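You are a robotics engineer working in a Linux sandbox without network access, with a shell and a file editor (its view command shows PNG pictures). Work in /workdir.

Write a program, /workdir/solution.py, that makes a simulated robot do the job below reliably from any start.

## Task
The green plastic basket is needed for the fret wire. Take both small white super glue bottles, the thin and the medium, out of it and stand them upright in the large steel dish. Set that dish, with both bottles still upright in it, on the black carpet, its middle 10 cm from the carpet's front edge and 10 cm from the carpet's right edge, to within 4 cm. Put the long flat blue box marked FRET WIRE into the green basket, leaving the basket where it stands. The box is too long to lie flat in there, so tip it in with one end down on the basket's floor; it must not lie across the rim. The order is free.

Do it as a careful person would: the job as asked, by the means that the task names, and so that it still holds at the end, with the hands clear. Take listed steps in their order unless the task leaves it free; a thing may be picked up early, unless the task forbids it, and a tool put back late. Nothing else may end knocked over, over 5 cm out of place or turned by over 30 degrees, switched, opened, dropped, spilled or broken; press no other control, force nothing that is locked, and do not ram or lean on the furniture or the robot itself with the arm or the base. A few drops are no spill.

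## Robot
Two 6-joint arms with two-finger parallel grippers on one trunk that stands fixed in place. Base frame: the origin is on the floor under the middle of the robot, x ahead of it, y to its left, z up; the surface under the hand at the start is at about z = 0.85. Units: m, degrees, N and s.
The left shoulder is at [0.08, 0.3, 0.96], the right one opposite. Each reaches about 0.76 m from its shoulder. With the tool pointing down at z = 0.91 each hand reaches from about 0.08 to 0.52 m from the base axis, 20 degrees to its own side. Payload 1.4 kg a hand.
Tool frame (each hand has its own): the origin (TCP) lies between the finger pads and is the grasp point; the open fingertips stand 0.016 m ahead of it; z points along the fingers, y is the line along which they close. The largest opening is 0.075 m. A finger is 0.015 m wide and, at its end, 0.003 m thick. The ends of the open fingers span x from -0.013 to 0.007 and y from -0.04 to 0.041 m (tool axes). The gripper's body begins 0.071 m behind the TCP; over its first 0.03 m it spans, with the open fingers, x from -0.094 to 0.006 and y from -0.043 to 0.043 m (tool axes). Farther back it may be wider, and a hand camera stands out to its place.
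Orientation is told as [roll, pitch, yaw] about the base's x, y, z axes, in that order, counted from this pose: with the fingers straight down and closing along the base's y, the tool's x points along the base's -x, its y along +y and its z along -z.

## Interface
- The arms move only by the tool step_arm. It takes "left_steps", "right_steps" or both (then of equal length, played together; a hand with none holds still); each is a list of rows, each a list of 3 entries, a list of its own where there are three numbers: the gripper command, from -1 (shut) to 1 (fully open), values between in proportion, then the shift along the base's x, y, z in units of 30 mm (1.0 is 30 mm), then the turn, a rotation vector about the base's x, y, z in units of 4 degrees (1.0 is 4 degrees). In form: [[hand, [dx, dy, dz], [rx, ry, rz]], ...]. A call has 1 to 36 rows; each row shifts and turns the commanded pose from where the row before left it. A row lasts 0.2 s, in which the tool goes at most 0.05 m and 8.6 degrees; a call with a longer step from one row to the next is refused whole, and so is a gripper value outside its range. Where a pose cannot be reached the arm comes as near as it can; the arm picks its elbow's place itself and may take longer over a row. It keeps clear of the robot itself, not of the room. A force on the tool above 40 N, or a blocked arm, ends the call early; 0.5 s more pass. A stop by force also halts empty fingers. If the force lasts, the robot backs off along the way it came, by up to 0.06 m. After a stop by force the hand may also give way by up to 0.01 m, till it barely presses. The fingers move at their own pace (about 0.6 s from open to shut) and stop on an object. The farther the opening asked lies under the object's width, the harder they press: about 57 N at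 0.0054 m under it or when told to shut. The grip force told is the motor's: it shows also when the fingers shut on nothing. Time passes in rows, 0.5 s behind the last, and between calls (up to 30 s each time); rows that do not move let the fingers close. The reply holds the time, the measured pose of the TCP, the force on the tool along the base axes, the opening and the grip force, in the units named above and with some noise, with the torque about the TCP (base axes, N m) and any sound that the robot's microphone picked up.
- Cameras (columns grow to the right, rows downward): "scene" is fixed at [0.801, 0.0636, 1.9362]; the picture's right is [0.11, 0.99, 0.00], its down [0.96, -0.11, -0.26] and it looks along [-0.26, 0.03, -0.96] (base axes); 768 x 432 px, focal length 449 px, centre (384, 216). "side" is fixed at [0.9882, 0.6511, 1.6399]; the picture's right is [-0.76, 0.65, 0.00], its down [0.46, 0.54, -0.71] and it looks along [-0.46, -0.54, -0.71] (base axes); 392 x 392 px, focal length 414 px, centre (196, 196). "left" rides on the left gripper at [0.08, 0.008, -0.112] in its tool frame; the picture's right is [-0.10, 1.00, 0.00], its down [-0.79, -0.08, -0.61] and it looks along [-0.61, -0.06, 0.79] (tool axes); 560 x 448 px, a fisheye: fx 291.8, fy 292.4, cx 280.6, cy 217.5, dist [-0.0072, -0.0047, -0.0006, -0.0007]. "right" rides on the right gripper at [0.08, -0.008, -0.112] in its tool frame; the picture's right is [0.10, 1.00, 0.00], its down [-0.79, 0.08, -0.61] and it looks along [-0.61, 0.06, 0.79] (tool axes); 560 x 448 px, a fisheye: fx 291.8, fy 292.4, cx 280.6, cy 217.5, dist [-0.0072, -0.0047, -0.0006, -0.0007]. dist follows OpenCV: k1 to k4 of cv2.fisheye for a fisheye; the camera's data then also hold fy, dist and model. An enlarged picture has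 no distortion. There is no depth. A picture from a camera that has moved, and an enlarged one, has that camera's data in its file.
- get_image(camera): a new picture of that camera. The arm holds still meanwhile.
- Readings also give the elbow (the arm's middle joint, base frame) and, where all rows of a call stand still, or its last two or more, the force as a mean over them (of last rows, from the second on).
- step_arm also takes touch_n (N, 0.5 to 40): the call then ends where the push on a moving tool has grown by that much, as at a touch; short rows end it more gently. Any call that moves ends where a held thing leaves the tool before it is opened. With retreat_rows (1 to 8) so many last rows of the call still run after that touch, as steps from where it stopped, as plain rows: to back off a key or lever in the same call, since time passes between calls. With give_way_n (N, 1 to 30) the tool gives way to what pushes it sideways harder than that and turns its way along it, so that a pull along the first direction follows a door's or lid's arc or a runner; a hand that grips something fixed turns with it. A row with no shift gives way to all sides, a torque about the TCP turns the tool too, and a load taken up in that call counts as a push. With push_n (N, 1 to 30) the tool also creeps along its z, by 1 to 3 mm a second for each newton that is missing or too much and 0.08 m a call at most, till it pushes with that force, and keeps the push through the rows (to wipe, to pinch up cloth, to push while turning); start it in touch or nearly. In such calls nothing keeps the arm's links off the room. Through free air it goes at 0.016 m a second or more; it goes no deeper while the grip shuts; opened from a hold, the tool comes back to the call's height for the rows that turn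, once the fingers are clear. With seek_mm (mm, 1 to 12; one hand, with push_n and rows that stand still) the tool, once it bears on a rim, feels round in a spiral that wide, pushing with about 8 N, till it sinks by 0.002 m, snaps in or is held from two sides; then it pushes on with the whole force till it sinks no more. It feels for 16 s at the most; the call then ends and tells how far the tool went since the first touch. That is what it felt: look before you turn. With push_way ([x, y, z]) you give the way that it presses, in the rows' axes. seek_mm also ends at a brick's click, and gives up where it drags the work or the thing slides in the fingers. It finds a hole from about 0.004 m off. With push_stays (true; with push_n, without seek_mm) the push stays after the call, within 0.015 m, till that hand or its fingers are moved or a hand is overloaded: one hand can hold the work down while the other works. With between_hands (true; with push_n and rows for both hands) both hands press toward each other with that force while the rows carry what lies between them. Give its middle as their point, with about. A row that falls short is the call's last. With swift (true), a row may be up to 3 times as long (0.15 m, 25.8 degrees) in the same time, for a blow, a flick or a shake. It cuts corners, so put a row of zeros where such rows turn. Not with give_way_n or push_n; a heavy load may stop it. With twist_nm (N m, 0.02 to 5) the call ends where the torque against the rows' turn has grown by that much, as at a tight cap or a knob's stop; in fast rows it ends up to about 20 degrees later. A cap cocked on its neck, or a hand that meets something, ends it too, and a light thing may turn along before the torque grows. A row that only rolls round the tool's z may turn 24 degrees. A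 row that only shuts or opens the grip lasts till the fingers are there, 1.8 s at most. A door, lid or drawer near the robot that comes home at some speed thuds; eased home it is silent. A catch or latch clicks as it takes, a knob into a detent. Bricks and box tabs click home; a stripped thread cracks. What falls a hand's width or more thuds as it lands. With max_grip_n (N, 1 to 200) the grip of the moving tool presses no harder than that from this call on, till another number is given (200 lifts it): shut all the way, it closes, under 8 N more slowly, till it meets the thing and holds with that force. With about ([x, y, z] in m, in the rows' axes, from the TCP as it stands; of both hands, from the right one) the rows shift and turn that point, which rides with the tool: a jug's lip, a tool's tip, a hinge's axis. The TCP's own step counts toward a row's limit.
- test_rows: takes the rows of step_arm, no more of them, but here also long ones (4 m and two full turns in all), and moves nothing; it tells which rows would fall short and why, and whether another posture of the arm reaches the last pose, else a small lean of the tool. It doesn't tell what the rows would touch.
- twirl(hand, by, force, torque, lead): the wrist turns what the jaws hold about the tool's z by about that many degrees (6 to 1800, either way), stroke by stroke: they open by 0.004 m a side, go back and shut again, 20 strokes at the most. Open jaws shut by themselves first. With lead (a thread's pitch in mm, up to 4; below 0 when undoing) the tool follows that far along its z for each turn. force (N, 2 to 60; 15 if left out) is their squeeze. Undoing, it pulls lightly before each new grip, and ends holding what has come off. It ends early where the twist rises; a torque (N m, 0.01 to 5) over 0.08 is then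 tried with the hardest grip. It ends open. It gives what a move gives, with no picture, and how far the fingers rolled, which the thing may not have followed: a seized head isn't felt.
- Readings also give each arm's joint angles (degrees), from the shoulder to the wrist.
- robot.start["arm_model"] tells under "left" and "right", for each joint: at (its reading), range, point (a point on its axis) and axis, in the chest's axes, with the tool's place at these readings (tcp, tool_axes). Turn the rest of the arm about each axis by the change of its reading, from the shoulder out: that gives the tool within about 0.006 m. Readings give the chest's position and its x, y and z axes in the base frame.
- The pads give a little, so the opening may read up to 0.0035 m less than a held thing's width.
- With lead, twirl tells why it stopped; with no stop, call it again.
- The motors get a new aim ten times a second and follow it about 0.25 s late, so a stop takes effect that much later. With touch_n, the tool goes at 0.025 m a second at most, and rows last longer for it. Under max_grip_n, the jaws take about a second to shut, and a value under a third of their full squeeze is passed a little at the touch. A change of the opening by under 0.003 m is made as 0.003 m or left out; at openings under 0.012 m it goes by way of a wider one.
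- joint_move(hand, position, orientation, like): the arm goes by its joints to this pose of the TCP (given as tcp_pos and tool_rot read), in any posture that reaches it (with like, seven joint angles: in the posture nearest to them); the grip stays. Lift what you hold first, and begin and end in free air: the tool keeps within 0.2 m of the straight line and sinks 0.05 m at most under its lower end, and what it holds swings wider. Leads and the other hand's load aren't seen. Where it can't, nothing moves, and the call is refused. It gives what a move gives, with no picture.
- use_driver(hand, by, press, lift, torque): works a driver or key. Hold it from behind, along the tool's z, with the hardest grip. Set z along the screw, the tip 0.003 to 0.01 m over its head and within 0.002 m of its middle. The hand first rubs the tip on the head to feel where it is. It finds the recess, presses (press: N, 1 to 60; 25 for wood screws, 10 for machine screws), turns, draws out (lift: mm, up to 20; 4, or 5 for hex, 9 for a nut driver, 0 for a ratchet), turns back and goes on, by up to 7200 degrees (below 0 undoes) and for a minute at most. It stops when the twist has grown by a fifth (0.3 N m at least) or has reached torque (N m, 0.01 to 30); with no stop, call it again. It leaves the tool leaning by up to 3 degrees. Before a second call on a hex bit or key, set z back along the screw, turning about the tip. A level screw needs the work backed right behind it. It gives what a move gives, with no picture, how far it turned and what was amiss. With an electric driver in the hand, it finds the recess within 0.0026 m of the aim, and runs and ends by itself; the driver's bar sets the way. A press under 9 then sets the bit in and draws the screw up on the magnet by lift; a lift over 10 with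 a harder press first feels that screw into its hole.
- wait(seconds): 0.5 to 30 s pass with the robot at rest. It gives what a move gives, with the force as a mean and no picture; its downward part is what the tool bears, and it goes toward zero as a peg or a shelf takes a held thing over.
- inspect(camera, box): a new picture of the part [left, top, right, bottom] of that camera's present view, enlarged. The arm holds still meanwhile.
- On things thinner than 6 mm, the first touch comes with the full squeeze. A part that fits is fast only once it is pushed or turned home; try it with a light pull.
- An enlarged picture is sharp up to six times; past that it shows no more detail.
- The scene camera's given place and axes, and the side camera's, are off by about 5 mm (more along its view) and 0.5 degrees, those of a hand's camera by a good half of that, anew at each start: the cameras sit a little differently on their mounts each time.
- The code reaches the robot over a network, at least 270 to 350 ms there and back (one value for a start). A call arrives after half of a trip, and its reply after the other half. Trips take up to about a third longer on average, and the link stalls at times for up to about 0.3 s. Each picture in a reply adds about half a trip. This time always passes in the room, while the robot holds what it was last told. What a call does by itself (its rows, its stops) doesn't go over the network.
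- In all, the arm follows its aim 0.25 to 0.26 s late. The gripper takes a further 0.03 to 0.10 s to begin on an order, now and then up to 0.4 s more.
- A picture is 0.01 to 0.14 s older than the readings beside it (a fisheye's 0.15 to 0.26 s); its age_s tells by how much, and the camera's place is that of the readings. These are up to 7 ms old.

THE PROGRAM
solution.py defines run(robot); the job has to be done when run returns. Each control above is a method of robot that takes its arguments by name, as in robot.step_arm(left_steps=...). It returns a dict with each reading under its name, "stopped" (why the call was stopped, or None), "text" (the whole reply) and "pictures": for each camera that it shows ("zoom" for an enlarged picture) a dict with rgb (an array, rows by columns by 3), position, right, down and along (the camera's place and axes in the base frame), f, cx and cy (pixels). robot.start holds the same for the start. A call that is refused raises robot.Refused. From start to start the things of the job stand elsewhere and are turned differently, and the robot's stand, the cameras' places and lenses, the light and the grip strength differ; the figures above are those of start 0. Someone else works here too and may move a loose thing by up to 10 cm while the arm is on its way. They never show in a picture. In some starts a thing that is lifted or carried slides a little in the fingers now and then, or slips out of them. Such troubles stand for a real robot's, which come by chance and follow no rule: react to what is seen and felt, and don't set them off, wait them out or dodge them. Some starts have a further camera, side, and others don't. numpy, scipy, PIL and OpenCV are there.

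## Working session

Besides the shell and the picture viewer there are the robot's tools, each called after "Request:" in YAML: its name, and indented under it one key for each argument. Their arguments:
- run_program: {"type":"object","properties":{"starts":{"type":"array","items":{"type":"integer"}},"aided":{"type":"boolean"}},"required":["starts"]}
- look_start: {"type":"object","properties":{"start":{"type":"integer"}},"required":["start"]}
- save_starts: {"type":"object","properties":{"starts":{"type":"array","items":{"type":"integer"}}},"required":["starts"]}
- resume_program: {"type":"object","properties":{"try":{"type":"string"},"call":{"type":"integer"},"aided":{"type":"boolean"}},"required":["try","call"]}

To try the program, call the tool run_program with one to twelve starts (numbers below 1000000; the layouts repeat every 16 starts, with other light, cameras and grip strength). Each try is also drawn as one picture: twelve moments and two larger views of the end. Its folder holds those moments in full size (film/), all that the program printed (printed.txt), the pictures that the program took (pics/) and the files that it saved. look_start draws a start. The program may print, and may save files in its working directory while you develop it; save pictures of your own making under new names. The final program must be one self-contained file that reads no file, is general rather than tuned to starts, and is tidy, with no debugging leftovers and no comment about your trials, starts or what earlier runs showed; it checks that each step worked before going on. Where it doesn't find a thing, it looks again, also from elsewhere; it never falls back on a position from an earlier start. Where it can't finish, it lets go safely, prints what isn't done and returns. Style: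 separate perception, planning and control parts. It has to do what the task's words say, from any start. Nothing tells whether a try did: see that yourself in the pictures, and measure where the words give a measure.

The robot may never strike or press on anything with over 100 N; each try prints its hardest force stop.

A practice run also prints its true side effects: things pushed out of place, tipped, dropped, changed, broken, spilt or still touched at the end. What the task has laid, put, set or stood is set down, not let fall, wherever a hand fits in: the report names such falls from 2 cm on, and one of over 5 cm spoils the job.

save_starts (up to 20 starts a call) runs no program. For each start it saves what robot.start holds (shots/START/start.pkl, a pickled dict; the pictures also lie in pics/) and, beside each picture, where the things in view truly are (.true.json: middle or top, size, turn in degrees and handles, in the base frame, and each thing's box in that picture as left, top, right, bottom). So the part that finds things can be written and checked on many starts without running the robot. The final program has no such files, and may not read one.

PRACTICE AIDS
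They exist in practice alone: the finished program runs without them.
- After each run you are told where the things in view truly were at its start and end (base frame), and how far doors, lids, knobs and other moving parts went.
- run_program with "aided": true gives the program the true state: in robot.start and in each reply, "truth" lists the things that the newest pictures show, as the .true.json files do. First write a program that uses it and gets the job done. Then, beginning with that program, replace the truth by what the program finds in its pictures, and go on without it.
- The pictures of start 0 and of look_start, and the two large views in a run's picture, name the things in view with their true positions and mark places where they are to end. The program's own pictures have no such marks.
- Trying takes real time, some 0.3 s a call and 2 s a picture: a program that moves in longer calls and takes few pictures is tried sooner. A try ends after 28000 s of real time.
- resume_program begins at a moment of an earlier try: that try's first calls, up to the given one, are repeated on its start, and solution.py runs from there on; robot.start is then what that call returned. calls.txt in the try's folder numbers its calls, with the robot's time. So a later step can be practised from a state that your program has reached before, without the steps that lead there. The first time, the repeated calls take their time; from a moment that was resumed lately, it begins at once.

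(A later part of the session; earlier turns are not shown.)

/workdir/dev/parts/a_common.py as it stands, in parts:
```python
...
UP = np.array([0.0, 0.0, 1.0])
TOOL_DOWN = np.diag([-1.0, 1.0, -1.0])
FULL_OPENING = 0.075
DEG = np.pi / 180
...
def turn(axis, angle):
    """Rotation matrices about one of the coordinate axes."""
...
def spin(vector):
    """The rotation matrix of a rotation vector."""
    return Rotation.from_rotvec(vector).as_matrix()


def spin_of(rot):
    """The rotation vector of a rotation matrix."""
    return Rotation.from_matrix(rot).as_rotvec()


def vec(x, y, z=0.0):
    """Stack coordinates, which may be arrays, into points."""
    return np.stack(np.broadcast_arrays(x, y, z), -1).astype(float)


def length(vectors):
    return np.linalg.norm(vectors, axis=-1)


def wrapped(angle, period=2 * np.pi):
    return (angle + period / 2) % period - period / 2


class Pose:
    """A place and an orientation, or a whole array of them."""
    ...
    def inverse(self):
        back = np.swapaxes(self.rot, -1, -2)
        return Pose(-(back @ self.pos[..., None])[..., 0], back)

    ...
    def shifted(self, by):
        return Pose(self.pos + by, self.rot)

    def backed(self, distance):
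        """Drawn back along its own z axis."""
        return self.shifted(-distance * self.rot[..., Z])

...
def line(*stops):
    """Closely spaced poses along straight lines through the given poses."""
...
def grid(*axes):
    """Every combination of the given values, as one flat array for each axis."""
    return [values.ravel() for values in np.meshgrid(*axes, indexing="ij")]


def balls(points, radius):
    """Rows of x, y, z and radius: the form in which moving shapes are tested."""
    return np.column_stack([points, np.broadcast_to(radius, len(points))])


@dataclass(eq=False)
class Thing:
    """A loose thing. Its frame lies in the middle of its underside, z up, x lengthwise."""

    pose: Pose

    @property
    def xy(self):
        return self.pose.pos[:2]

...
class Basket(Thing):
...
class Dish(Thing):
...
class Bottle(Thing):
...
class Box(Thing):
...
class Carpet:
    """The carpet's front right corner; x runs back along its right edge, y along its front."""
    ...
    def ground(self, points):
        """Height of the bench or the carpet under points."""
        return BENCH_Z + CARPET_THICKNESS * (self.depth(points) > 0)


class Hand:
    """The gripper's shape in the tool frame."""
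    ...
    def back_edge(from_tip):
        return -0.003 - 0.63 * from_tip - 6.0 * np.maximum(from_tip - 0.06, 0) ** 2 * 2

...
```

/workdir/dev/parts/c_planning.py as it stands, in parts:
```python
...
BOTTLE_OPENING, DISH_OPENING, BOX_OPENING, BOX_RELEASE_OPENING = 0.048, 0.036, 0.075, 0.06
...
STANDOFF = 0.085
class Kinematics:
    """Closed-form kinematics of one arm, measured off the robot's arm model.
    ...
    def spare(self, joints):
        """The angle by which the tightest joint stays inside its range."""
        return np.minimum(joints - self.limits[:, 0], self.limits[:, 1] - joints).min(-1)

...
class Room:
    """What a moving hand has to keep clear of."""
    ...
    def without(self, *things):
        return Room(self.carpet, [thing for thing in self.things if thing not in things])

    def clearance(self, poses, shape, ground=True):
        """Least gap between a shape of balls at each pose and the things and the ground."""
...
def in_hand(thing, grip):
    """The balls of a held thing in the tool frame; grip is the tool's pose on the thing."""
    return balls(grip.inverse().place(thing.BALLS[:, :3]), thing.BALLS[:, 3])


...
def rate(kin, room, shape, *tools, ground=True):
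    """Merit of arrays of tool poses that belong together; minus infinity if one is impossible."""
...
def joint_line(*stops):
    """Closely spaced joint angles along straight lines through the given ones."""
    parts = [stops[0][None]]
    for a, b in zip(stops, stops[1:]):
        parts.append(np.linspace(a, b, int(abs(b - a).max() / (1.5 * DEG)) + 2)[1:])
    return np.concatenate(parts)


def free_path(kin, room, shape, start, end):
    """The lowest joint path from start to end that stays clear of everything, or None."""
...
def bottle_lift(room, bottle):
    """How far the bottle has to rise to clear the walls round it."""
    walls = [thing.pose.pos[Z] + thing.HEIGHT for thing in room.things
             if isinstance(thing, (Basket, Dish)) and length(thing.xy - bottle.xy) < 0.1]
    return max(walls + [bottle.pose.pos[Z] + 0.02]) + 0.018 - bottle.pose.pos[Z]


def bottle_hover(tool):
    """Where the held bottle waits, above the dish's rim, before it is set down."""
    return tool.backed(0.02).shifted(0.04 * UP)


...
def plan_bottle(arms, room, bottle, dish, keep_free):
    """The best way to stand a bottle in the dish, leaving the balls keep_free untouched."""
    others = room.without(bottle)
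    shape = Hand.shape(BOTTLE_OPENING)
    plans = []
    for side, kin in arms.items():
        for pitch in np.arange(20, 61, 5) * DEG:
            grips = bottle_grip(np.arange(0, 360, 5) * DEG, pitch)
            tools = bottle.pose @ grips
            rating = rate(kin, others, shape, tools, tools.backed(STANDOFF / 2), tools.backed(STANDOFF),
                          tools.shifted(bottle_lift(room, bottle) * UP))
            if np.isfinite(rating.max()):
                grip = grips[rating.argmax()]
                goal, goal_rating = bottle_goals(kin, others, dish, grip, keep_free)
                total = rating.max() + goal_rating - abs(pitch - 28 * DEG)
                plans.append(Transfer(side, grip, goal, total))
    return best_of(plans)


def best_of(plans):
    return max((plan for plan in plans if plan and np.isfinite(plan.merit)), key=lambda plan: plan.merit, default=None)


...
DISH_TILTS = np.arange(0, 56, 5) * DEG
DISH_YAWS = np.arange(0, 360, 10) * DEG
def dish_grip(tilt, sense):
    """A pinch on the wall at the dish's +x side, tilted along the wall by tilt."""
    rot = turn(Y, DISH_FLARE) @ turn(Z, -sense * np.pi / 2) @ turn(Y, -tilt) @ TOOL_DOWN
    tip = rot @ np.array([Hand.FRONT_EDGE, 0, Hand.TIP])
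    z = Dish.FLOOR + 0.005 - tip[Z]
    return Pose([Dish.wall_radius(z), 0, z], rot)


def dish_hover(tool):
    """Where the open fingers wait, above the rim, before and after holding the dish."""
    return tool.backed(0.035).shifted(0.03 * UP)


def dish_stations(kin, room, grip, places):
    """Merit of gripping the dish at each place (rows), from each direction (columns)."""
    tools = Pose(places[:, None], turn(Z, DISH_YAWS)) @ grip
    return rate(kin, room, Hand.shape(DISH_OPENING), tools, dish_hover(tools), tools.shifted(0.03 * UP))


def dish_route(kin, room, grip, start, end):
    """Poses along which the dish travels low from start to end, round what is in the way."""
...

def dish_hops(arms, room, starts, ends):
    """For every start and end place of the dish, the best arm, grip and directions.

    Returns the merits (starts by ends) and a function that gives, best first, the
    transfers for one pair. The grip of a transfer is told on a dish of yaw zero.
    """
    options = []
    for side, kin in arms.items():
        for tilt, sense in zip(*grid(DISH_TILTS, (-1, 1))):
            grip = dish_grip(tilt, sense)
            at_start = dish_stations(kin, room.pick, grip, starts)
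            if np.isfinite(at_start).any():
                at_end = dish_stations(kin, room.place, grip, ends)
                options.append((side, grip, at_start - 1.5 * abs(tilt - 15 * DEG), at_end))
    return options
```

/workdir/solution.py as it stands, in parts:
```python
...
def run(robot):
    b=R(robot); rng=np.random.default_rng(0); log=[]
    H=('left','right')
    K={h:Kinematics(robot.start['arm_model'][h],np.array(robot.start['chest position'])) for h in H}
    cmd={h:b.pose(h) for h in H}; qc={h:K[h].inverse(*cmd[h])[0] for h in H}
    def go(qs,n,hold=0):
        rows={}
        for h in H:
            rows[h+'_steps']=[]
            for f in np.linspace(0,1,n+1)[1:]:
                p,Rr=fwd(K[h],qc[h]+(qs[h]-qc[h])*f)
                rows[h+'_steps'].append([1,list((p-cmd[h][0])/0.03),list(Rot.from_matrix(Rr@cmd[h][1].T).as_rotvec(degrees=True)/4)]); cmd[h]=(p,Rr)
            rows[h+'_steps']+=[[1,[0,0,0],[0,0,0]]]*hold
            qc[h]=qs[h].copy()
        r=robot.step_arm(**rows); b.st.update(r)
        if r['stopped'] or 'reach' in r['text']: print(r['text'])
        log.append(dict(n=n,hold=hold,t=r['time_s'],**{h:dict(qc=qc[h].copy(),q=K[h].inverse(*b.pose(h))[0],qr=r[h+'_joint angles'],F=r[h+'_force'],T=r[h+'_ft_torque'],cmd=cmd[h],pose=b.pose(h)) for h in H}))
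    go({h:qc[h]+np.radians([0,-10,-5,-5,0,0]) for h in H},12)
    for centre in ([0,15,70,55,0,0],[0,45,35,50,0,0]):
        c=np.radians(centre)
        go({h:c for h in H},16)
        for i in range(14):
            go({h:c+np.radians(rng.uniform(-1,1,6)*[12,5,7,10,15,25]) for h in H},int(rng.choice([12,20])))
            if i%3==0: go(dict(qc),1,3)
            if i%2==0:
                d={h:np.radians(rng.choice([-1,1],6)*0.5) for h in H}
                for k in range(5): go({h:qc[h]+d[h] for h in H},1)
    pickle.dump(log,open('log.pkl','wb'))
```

```bash
cd /workdir/dev/parts; python3 - <<'E'
s=open('c_planning.py').read()
s=s[:s.index('def dish_hops(')]
s=s.replace('''@dataclass
class Transfer:
    """One arm takes a thing by a grip (the tool's pose on the thing) and sets it at a goal."""

    side: str
    grip: Pose
    goal: Pose
''','''@dataclass
class Transfer:
    """One arm takes a thing at start by a grip (the tool's pose on it) and sets it at goal."""

    side: str
    grip: Pose
    start: Pose
    goal: Pose
''').replace("Transfer(side, grip, goal, total)","Transfer(side, grip, bottle.pose, goal, total)")
s+='''def dish_options(arms):
    """Every arm with every grip on the dish, and how much that grip is liked."""
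    for side, kin in arms.items():
        for tilt, sense in zip(*grid(DISH_TILTS, (-1, 1))):
            yield side, kin, dish_grip(tilt, sense), -1.5 * abs(tilt - 15 * DEG)


def dish_transfers(arms, room, dish, load, places, bonus):
    """Ways to carry the dish with its load to one of the places, best first."""
    around, away = room.without(dish), room.without(dish, *load)
    swing = abs(wrapped(DISH_YAWS[:, None] - DISH_YAWS))
    plans = []
    for side, kin, grip, liking in dish_options(arms):
        at_start = dish_stations(kin, around, grip, dish.pose.pos[None])[0]
        if not np.isfinite(at_start).any():
            continue
        at_end = dish_stations(kin, away, grip, places) + bonus[:, None]
        total = at_start[:, None, None] + at_end - 0.3 * swing[:, None] + liking
        for place in np.argsort(-total.max((0, 2)))[:4]:
            first, last = np.unravel_index(total[:, place].argmax(), swing.shape)
            if np.isfinite(total[first, place, last]):
                start = Pose(dish.pose.pos, turn(Z, DISH_YAWS[first]))
                goal = Pose(places[place], turn(Z, DISH_YAWS[last]))
                plans.append(Transfer(side, grip, start, goal, total[first, place, last]))
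    for plan in sorted(plans, key=lambda plan: -plan.merit)[:25]:
        route = dish_route(arms[plan.side], away, plan.grip, plan.start, plan.goal)
        if route is not None:
            yield replace(plan, route=route)


def goal_places(arms, carpet):
    """The goal, and places a little short of it that are easier to reach, with a penalty each."""
    nearest = min((kin.base for kin in arms.values()), key=lambda base: length(base - carpet.goal))
    inward = vec(*(nearest - carpet.goal)[:2])
    short = np.arange(0, 0.026, 0.005)
    return carpet.goal + short[:, None] * inward / length(inward), -(short / 0.016) ** 2


def plan_dish_to_goal(arms, room, dish, load):
    return next(dish_transfers(arms, room, dish, load, *goal_places(arms, room.carpet)), None)


def loading_merit(arms, places):
    """How comfortably some arm can stand bottles in a dish at each place."""
    away = np.min([length(places[..., :2] - kin.base[:2]) for kin in arms.values()], 0)
    return np.where(away < 0.665, -np.maximum(away - 0.57, 0) / 0.08, -np.inf)


def plan_dish_staging(arms, room, dish, bottles, bare):
    """Carry the dish to one of the bare places from which it can be filled and taken to the goal."""
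    load = [bottle for bottle in bottles if stands_in(bottle, dish)]
    later = room.without(dish, *bottles)
    gap = room.without(dish, *load).clearance(Pose(bare), Dish.BALLS, ground=False)
    bonus = loading_merit(arms, bare) + np.minimum(gap / 0.03 - 1, 0) * 2
    usable = np.isfinite(bonus) & (gap > 0.012)
    places, bonus = bare[usable], bonus[usable]
    goals, shortfall = goal_places(arms, room.carpet)
    onward = np.full(len(places), -np.inf)
    for _, kin, grip, liking in dish_options(arms):
        at_goal = (dish_stations(kin, later, grip, goals).max(-1) + shortfall).max()
        if np.isfinite(at_goal):
            onward = np.maximum(onward, dish_stations(kin, later, grip, places).max(-1) + at_goal + liking)
    bonus += onward - 2 * length(places - room.carpet.goal)
    usable = np.isfinite(bonus)
    if not usable.any():
        return None
    for plan in dish_transfers(arms, room, dish, load, places[usable], bonus[usable]):
        if plan_dish_to_goal(arms, later, Dish(plan.goal), []):
            return plan
    return None


def stands_in(bottle, dish):
    return bottle.upright and length(bottle.xy - dish.xy) < Dish.FOOT_RADIUS


# ---- the box -------------------------------------------------------------------------

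BOX_LIFT = 0.04
BOX_HOVER = 0.088


def box_grip(along, facing, lean):
    """A pinch across the box, whose -x end is the one that will go down."""
    rot = turn(Z, facing) @ turn(Y, -lean) @ TOOL_DOWN
    tips = np.array([[Hand.FRONT_EDGE, 0, Hand.TIP], [Hand.back_edge(0.0), 0, Hand.TIP]])
    return Pose([along, 0, 0.002 - (tips @ rot.T)[:, Z].min()], rot)


def box_rest(basket, quarter):
    """The box with one end on the basket's floor and its underside just over the facing rim."""
    inner = (Basket.WIDTH if quarter % 2 else Basket.LENGTH) - 2 * Basket.WALL
    run = inner - 0.021
    slope = np.arctan2(Basket.HEIGHT - Basket.FLOOR, run) + 3 * DEG
    foot = Pose([inner / 2 - run, 0, Basket.FLOOR], turn(Y, -slope))
    return basket.pose @ Pose(rot=turn(Z, quarter * np.pi / 2)) @ foot @ Pose([Box.LENGTH / 2, 0, 0])


def plan_box(arms, room, box, basket):
    """The best way to take the flat box and tip it into the basket."""
    others = room.without(box)
    along, facing, lean = grid([0.0, 0.015, 0.03], [0, np.pi], np.arange(-20, 46, 5) * DEG)
    grips = [box_grip(*values) for values in zip(along, facing, lean)]
    grips = Pose([grip.pos for grip in grips], [grip.rot for grip in grips])
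    liking = -1.2 * abs(lean - 5 * DEG) - 8 * abs(along - 0.015)
    plans = []
    for side, kin in arms.items():
        for flip in (0, np.pi):
            start = box.pose @ Pose(rot=turn(Z, flip))
            tools = start @ grips
            at_start = rate(kin, others, Hand.shape(BOX_OPENING), tools, tools.backed(STANDOFF * 0.8),
                            tools.shifted(BOX_LIFT * UP), ground=False)
            for quarter in range(4):
                goal = box_rest(basket, quarter)
                tools = goal @ grips
                at_goal = rate(kin, others, Hand.shape(BOX_RELEASE_OPENING), tools,
                               tools.backed(STANDOFF * 0.8), tools.shifted(BOX_HOVER * UP))
                total = at_start + at_goal + liking - 0.5 * (quarter % 2)
                plans.append(Transfer(side, grips[total.argmax()], start, goal, total.max()))
    return best_of(plans)


'''
open('c_planning.py','w').write(s)
E
cat > d_control.py <<'E'
# ======================================================================================
# Control: moving the soft arms, gripping and setting down
# ======================================================================================

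class Setback(Exception):
    """A step did not go as planned; the job looks again and plans anew."""


@dataclass
class HandError:
    """How the true hand differs from its reading: shifted, and turned about the TCP."""

    shift: np.ndarray
    twist: np.ndarray

    @classmethod
    def none(cls):
        return cls(np.zeros(3), np.zeros(3))

    def true(self, reading):
        return Pose(reading.pos + self.shift, spin(self.twist) @ reading.rot)

    def reading(self, true, share=1.0):
        return Pose(true.pos - self.shift, spin(-share * self.twist) @ true.rot)


class Arm:
    """One arm. Its joints trail their aim by a band of friction, so the aim is led by as much."""

    FRICTION_BAND = np.radians([0.22, 0.7, 0.35, 0.25, 0.33, 0.25])
    ROW_SECONDS, ROW_SHIFT, ROW_TURN, MOST_ROWS = 0.2, 0.03, 4 * DEG, 36
    TURN_SPEED = 24 * DEG

    def __init__(self, robot, side):
        self.robot, self.side = robot, side
        self.kin = Kinematics(robot.start["arm_model"][side], np.array(robot.start["chest position"]))
        self.error = HandError.none()
        self.read(robot.start)
        self.opening = self.width
        self.aim = self.joints
        self.lead = np.zeros(6)

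    def read(self, reply):
        turned = Rotation.from_euler("xyz", reply[f"{self.side}_tool_rot"], degrees=True)
        self.reading = Pose(reply[f"{self.side}_tcp_pos"], turned.as_matrix() @ TOOL_DOWN)
        self.joints = self.kin.joints(self.reading)
        self.width = reply[f"{self.side}_grip_width"]

    @property
    def tool(self):
        """The best estimate of the tool's true pose."""
        return self.error.true(self.reading)

    def joints_for(self, tools):
        """Joint angles for true tool poses; the hand's twist is made up for as far as the joints allow."""
        for share in (1.0, 0.7, 0.4, 0.0):
            joints = self.kin.joints(self.error.reading(tools, share))
            if (self.kin.spare(joints) > 0.8 * DEG).all():
                return joints
        if (self.kin.spare(joints) > -2 * DEG).all():
            return np.clip(joints, *(self.kin.limits + [0.8 * DEG, -0.8 * DEG]).T)
        raise Setback(f"the {self.side} arm cannot reach the pose")

    def send(self, steps, **options):
        command = float(np.clip(2 * self.opening / FULL_OPENING - 1, -1, 1))
        rows = [[command, (shift / self.ROW_SHIFT).tolist(), (swing / self.ROW_TURN).tolist()]
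                for shift, swing in steps]
        reply = self.robot.step_arm(**{f"{self.side}_steps": rows}, **options)
        self.read(reply)
        if reply["stopped"]:
            self.aim = self.joints + self.lead
            raise Setback(f"the {self.side} arm {reply['stopped']}")

    def follow(self, path, speed=0.11, pressing=False):
        """Run along a path of joint angles, starting and ending gently.

        While pressing on something, the arm's falling short is not taken for an error of aim.
        """
        tools = self.kin.tool(path)
        swings = length(spin_of(tools.rot[1:] @ np.swapaxes(tools.rot[:-1], 1, 2)))
        seconds = np.maximum(length(np.diff(tools.pos, axis=0)) / speed, swings / self.TURN_SPEED)
        seconds = np.concatenate([[0], np.cumsum(seconds + 1e-6)])
        share = np.linspace(0, 1, int(seconds[-1] / self.ROW_SECONDS) + 3)
        moments = seconds[-1] * (share - 0.4 * np.sin(2 * np.pi * share) / (2 * np.pi))
        wanted = np.column_stack([np.interp(moments, seconds, angles) for angles in path.T])
        aims, leads = [self.aim], [self.lead]
        for before, after in zip(wanted, wanted[1:]):
            leads.append(np.clip(leads[-1] + 4 * (after - before), -self.FRICTION_BAND, self.FRICTION_BAND))
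            aim = after + leads[-1]
            aims.append(np.clip(aim, *self.kin.limits.T))
        tools = self.kin.tool(np.array(aims))
        steps = list(zip(np.diff(tools.pos, axis=0), spin_of(tools.rot[1:] @ np.swapaxes(tools.rot[:-1], 1, 2))))
        for first in range(0, len(steps), self.MOST_ROWS):
            last = min(first + self.MOST_ROWS, len(steps))
            self.aim, self.lead = aims[last], leads[last]
            self.send(steps[first:last])
        if not pressing:
            self.aim = self.aim + 0.5 * (self.joints + self.lead - self.aim)

    def trace(self, tools, speed=0.11):
        """Run through an array of true tool poses."""
        self.follow(np.vstack([self.joints, self.joints_for(tools)[1:]]), speed)

    def glide(self, *stops, speed=0.11):
        """Go in straight lines through true tool poses."""
        self.trace(line(self.tool, *stops), speed)

    def settle(self, target, speed=0.06, within=0.0025):
        """Glide to a pose, and correct what the friction leaves over."""
        self.glide(target, speed=speed)
        for _ in range(3):
            if length(self.tool.pos - target.pos) < within:
                break
            self.glide(target, speed=speed)

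    def travel(self, room, end, load=None, speed=0.12):
        """Go through free air to the joint angles end; load gives the balls of what is held."""
        shape = Hand.shape(max(self.width, self.opening))
        if load is not None:
            shape = np.vstack([shape, load])
        path = free_path(self.kin, room, shape, self.joints, end)
        if path is None:
            raise Setback(f"the {self.side} arm finds no clear way")
        self.follow(path, speed)

    def open(self, opening):
        self.opening = opening
        self.send([(np.zeros(3), np.zeros(3))])

    def shut(self, force):
        self.opening = 0.0
        self.send([(np.zeros(3), np.zeros(3))] * 2, max_grip_n=force)

    def lower_onto(self, target, deepest=0.03):
        """Lower the tool to target and on, until something bears it; returns whether it did."""
        self.settle(target.shifted(0.008 * UP), speed=0.04)
        wanted = self.joints
        for depth in np.arange(0.002, deepest, 0.004):
            below = target.shifted(-depth * UP)
            path = joint_line(wanted, self.joints_for(below))
            self.follow(path, speed=0.02, pressing=True)
            wanted = path[-1]
            held_up = self.tool.pos[Z] - below.pos[Z]
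            print('   lower', round(depth, 3), 'held up', round(held_up, 4))
            if held_up > 0.007:
                self.follow(joint_line(wanted, self.joints + 0.3 * (wanted - self.joints)), 0.02, pressing=True)
                return True
        return False


E
cat > ../aided_task.py <<'E'
import pickle
LOG=[]
def keep(tag,reply,name,**k):
    LOG.append(dict(tag=tag,pic=reply['pictures'][name],truth=reply.get('truth'),**k))
def from_truth(truth):
    out={'bottles':[]}
    for t in truth:
        n=t['name']
        if n=='black bench carpet': out['carpet']=Carpet(Pose(np.array(t['top'])+[-0.16,-0.22,0]))
        if 'centre' not in t: continue
        pose=Pose([*t['centre'][:2],t['foot_top_z'][0]],turn(Z,t['yaw']*DEG))
        if 'super glue' in n: out['bottles'].append(Bottle(pose))
        elif n=='steel parts dish': out['dish']=Dish(pose)
        elif n=='used battery box': out['basket']=Basket(pose)
        elif n=='fret wire box': out['box']=Box(pose@Pose(rot=turn(Z,np.pi/2)))
    return out
class Job:
    def __init__(s,robot):
        s.robot=robot; s.arms={h:Arm(robot,h) for h in('left','right')}; s.kins={h:a.kin for h,a in s.arms.items()}
        s.take(robot.start['truth'])
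    def take(s,truth):
        s.__dict__.update(from_truth(truth)); s.room=Room(s.carpet,[s.basket,s.dish,s.box,*s.bottles])
    def show(s,tag,names=('glue bottle','steel','battery','fret')):
        r=s.robot.get_image(camera='scene'); keep('scene '+tag,r,'scene')
        print(tag,' | '.join(f"{t['name'][:6]} {t['centre']} y{t['yaw']} t{t['tilt']} {t['foot_top_z'][0]}" for t in r['truth'] if 'centre' in t and any(n in t['name'] for n in names)))
        return r
    def zoom(s,tag,r,thing):
        p=r['pictures']['scene']; d=thing.pose.pos+[0,0,0.03]-p['position']; z=d@p['along']
        c=np.array([p['cx']+p['f']*(d@p['right'])/z,p['cy']+p['f']*(d@p['down'])/z]); h=0.11*p['f']/z
        keep('zoom '+tag+' '+thing.NAME,s.robot.inspect(camera='scene',box=[int(max(c[0]-h,0)),int(max(c[1]-h,0)),int(min(c[0]+h,768)),int(min(c[1]+h,432))]),'zoom')
    def park(s):
        for a in s.arms.values():
            if abs(a.joints-a.kin.parked).max()>0.1: a.travel(s.room,a.kin.parked)
    def survey(s,tag):
        s.park(); r=s.show('survey '+tag); s.take(r['truth'])
        for t in (s.basket,s.dish,s.box): s.zoom(tag,r,t)
    def look(s,arm,tag,thing=None):
        r=s.robot.get_image(camera=arm.side); keep('hand '+tag,r,arm.side,reading=(arm.reading.pos,arm.reading.rot),width=arm.width,side=arm.side)
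        r=s.robot.get_image(camera='scene'); LOG[-1]['truth']=r['truth']; LOG[-1]['scene']=r['pictures']['scene']
        if thing is not None:
            T=from_truth(r['truth']); c=[T[k] for k in('dish','basket','box') if k in T]+T['bottles']
            if min(length(x.xy-thing.xy) for x in c if type(x)==type(thing))>0.012: raise Setback('moved')
    def tell(s,plan):
        a=plan.start@plan.grip; b=plan.goal@plan.grip; k=s.kins[plan.side]
        print('PLAN',plan.side,'merit %.2f'%plan.merit,'tilt',np.degrees(np.arccos(-a.rot[2,2])).round(),np.degrees(k.joints(a)).round(),'->',plan.goal.pos.round(3),np.degrees(k.joints(b)).round())
    def move_bottle(s,bottle,keep_free):
        plan=plan_bottle(s.kins,s.room,bottle,s.dish,keep_free); s.tell(plan); arm=s.arms[plan.side]
        tool=plan.start@plan.grip
        arm.open(BOTTLE_OPENING); arm.travel(s.room,arm.joints_for(tool.backed(STANDOFF))); s.look(arm,'bottle pre',bottle)
        arm.settle(tool.backed(STANDOFF/2)); s.look(arm,'bottle pre2',bottle)
        arm.settle(tool,0.04); arm.shut(15); print('width',arm.width,'err',(arm.tool.pos-tool.pos).round(4))
        arm.glide(arm.tool.shifted(bottle_lift(s.room,bottle)*UP),speed=0.07); s.look(arm,'bottle lifted')
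        goal=plan.goal@plan.grip
        arm.travel(s.room.without(bottle),arm.joints_for(bottle_hover(goal)),in_hand(Bottle,plan.grip),speed=0.1); s.look(arm,'bottle hover',s.dish)
        print(arm.lower_onto(goal)); s.show('down',['glue bottle'])
        arm.open(BOTTLE_OPENING); arm.glide(arm.tool.backed(STANDOFF),speed=0.06)
        s.room.things.append(Bottle(plan.goal)); s.room=s.room.without(bottle)
    def move_dish(s,plan):
        s.tell(plan); arm=s.arms[plan.side]; tool=plan.start@plan.grip
        arm.open(DISH_OPENING); arm.travel(s.room,arm.joints_for(dish_hover(tool).backed(0.03))); s.look(arm,'dish pre',s.dish)
        arm.settle(dish_hover(tool)); s.look(arm,'dish pre2',s.dish)
        arm.settle(tool,0.04); s.look(arm,'dish at'); arm.shut(40); print('width',arm.width,'err',(arm.tool.pos-tool.pos).round(4),np.degrees(spin_of(arm.tool.rot@tool.rot.T)).round(1)); s.show('shut',['steel','glue'])
        tools=plan.route@plan.grip
        arm.settle(tools[0],0.025); s.look(arm,'dish lifted'); s.show('lifted',['steel','glue']); print('   yaw',np.degrees(plan.start.yaw).round(),'err',(arm.tool.pos-tools[0].pos).round(4),np.degrees(spin_of(arm.tool.rot@tools[0].rot.T)).round(1))
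        arm.trace(tools,0.05); s.look(arm,'dish there'); r=s.show('there',['steel','glue']); s.zoom('held',r,Dish(plan.goal)); print('   yaw',np.degrees(plan.goal.yaw).round(),'err',(arm.tool.pos-tools[-1].pos).round(4),np.degrees(spin_of(arm.tool.rot@tools[-1].rot.T)).round(1))
        goal=plan.goal@plan.grip
        print(arm.lower_onto(goal)); s.show('down',['steel'])
        arm.open(0.015); arm.open(DISH_OPENING); arm.glide(dish_hover(arm.tool),speed=0.04)
        load=[b for b in s.bottles if stands_in(b,s.dish)]; mv=plan.goal@plan.start.inverse()
        s.room=Room(s.carpet,s.room.without(s.dish,*load).things+[Dish(plan.goal)]+[Bottle(mv@b.pose) for b in load])
    def move_box(s):
        plan=plan_box(s.kins,s.room,s.box,s.basket); s.tell(plan); arm=s.arms[plan.side]; tool=plan.start@plan.grip
        arm.open(BOX_OPENING); arm.travel(s.room,arm.joints_for(tool.backed(STANDOFF*0.8))); s.look(arm,'box pre',s.box)
        print(arm.lower_onto(tool)); arm.shut(25); print('width',arm.width)
        arm.glide(arm.tool.shifted(BOX_LIFT*UP),speed=0.06); s.look(arm,'box lifted'); s.show('lifted',['fret'])
        goal=plan.goal@plan.grip
        arm.travel(s.room.without(s.box),arm.joints_for(goal.shifted(BOX_HOVER*UP)),in_hand(Box,plan.grip),speed=0.1); s.look(arm,'box hover',s.basket)
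        print(arm.lower_onto(goal)); s.show('down',['fret','battery']); s.look(arm,'box down')
        arm.open(BOX_RELEASE_OPENING); arm.glide(arm.tool.backed(STANDOFF*0.8),speed=0.06)
        s.room=Room(s.carpet,s.room.without(s.box).things+[Box(plan.goal)]); s.boxed=True
    def bare(s):
        p=vec(*grid(np.arange(0.3,0.75,0.025),np.arange(-0.45,0.45,0.025))); c=s.carpet.pose.pos
        p[:,2]=s.carpet.ground(p)
        return p[(abs(s.carpet.depth(p))>0.072)&(p[:,0]>c[0]-0.26+0.08)&(p[:,1]>c[1]-0.52+0.08)]
    def step(s):
        load=[b for b in s.bottles if stands_in(b,s.dish)]; todo=[b for b in s.bottles if b not in load]
        if todo or length(s.dish.xy-s.carpet.goal[:2])>0.03:
            final=plan_dish_to_goal(s.kins,s.room.without(*todo),s.dish,load)
            if final is None or final.merit+loading_merit(s.kins,s.dish.pose.pos)<-4:
                st=plan_dish_staging(s.kins,s.room,s.dish,s.bottles,s.bare())
                if st is not None and not getattr(s,'staged',0): s.move_dish(st); s.staged=1; return True
            if todo:
                t=final.start@final.grip; sh=Hand.shape(DISH_OPENING)
                kf=np.vstack([balls(x.place(sh[:,:3]),sh[:,3]) for x in (t,dish_hover(t))])
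                s.move_bottle(min(todo,key=lambda b:length(b.xy-s.dish.xy)),kf)
            else: s.move_dish(final)
            return True
        if not getattr(s,'boxed',0): s.move_box(); return True
        return False
def run(robot):
    job=Job(robot)
    try:
        for a in job.arms.values(): a.glide(a.tool.shifted(0.06*UP))
        for i in range(9):
            job.survey(str(i))
            try:
                if not job.step(): break
            except Setback as e:
                print('SETBACK',e); job.show('setback')
                for a in job.arms.values():
                    if abs(a.joints-a.kin.parked).max()>0.1:
                        job.look(a,'setback'); a.open(max(0.05,a.opening)); a.glide(a.tool.backed(0.03))
        print('dish off goal',length(job.dish.xy-job.carpet.goal[:2]))
    finally: pickle.dump(LOG,open('log.pkl','wb'))
E
cd ..; cat parts/a_common.py parts/c_planning.py parts/d_control.py aided_task.py > ../solution.py
cat > t5.py <<'E'
import sys,json,pickle,time; sys.path.insert(0,'..')
from solution import *
np.set_printoptions(precision=3,suppress=True,linewidth=200)
for n in map(int,sys.argv[1:]):
    st=pickle.load(open(f'../shots/{n}/start.pkl','rb')); st['truth']=json.load(open(f'../shots/{n}/pics/000_scene.true.json'))['things']
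    class Rb: start=st
    j=Job(Rb); t0=time.time(); print('== start',n,'dish',j.dish.xy,'basket',j.basket.xy,'goal',j.carpet.goal)
    final=plan_dish_to_goal(j.kins,j.room.without(*j.bottles),j.dish,[])
    if final: print('direct',end=' '); j.tell(final)
    s=plan_dish_staging(j.kins,j.room,j.dish,j.bottles,j.bare())
    if s:
        print('stage ',end=' '); j.tell(s); d=Dish(s.goal); j.room=Room(j.carpet,j.room.without(j.dish).things+[d]); j.dish=d
        final=plan_dish_to_goal(j.kins,j.room.without(*j.bottles),j.dish,[]); print('final ',end=' '); j.tell(final)
    if not final: continue
    t=final.start@final.grip; sh=Hand.shape(DISH_OPENING)
    kf=np.vstack([balls(x.place(sh[:,:3]),sh[:,3]) for x in (t,dish_hover(t))]); load=[]
    for b in sorted(j.bottles,key=lambda b:length(b.xy-j.dish.xy)):
        p=plan_bottle(j.kins,j.room,b,j.dish,kf); print('bottle',end=' '); j.tell(p); load.append(Bottle(p.goal)); j.room=Room(j.carpet,j.room.without(b).things+load[-1:])
    final=plan_dish_to_goal(j.kins,j.room,j.dish,load); print('final ',end=' '); j.tell(final)
    mv=final.goal@final.start.inverse()
    j.room=Room(j.carpet,j.room.without(j.dish,*load).things+[Dish(final.goal)]+[Bottle(mv@b.pose) for b in load])
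    print('box   ',end=' '); j.tell(plan_box(j.kins,j.room,j.box,j.basket)); print('time %.1f'%(time.time()-t0))
E
python3 t5.py 0 5 7 13 14 10
```

```text
== start 0 dish [ 0.523 -0.156] basket [0.502 0.11 ] goal [0.73  0.18  0.856]
== start 5 dish [ 0.468 -0.002] basket [0.452 0.156] goal [0.68  0.23  0.856]
direct PLAN left merit -0.23 tilt 25.0 [-41.  27.  79.  63.  22. 101.] -> [0.675 0.231 0.856] [-3. 52. 37. 69. 11. 63.]
stage  PLAN right merit -0.80 tilt 21.0 [ 38.  26.  81.  60. -17. -98.] -> [ 0.55  -0.025  0.85 ] [ 29.  37.  63.  64. -15. -89.]
final  PLAN left merit -0.23 tilt 25.0 [-36.  45.  49.  72.  22.  97.] -> [0.675 0.231 0.856] [-3. 52. 37. 69. 11. 63.]
bottle PLAN left merit -1.93 tilt 35.0 [-22.  17.  96.  33.  -7. -11.] -> [0.555 0.004 0.864] [-32.  51.  39.  56.   7.  10.]
bottle PLAN right merit -1.61 tilt 55.0 [44. 54. 46. 33. 32. 26.] -> [ 0.528 -0.044  0.864] [30. 27. 91.  7. -4. -3.]
final  PLAN left merit -0.23 tilt 25.0 [-36.  45.  49.  72.  22.  97.] -> [0.675 0.231 0.856] [-3. 52. 37. 69. 11. 63.]
box    PLAN left merit -0.21 tilt 5.0 [43. 28. 80. 69.  4. 55.] -> [0.452 0.132 0.901] [-14.  27.  73.  69. -39. -72.]
time 10.3
== start 7 dish [ 0.511 -0.243] basket [ 0.452 -0.019] goal [ 0.68  -0.02   0.856]
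direct PLAN right merit -0.79 tilt 47.0 [  7.   8. 115.  18.  27.  50.] -> [ 0.68  -0.02   0.856] [28. 58. 35. 41. 13. 33.]
stage  PLAN right merit -1.18 tilt 21.0 [  6.  14.  97.  53. -14. -86.] -> [ 0.6  -0.2   0.85] [ 11.  34.  68.  63. -15. -91.]
final  PLAN right merit -0.79 tilt 47.0 [11. 26. 90. 22. 24. 46.] -> [ 0.68  -0.02   0.856] [28. 58. 35. 41. 13. 33.]
bottle PLAN right merit -0.32 tilt 25.0 [29. 38. 59. 70. 22. 58.] -> [ 0.578 -0.219  0.864] [ 10.  48.  41.  68. -10. -23.]
bottle PLAN right merit -1.43 tilt 35.0 [33. 40. 58. 61. 29. 52.] -> [ 0.615 -0.175  0.864] [ 16.  51.  38.  60. -17. -26.]
final  PLAN right merit -0.79 tilt 47.0 [11. 26. 90. 22. 24. 46.] -> [ 0.68  -0.02   0.856] [28. 58. 35. 41. 13. 33.]
box    PLAN left merit -0.21 tilt 5.0 [-24.  32.  74.  69.   2.  20.] -> [ 0.452 -0.043  0.901] [-35.  41.  53.  61. -32. -48.]
time 4.6
== start 13 dish [ 0.526 -0.225] basket [0.502 0.034] goal [0.73  0.03  0.856]
== start 14 dish [ 0.536 -0.38 ] basket [ 0.502 -0.107] goal [0.73  0.18  0.856]
== start 10 dish [ 0.492 -0.374] basket [ 0.452 -0.094] goal [0.68  0.18  0.856]
```

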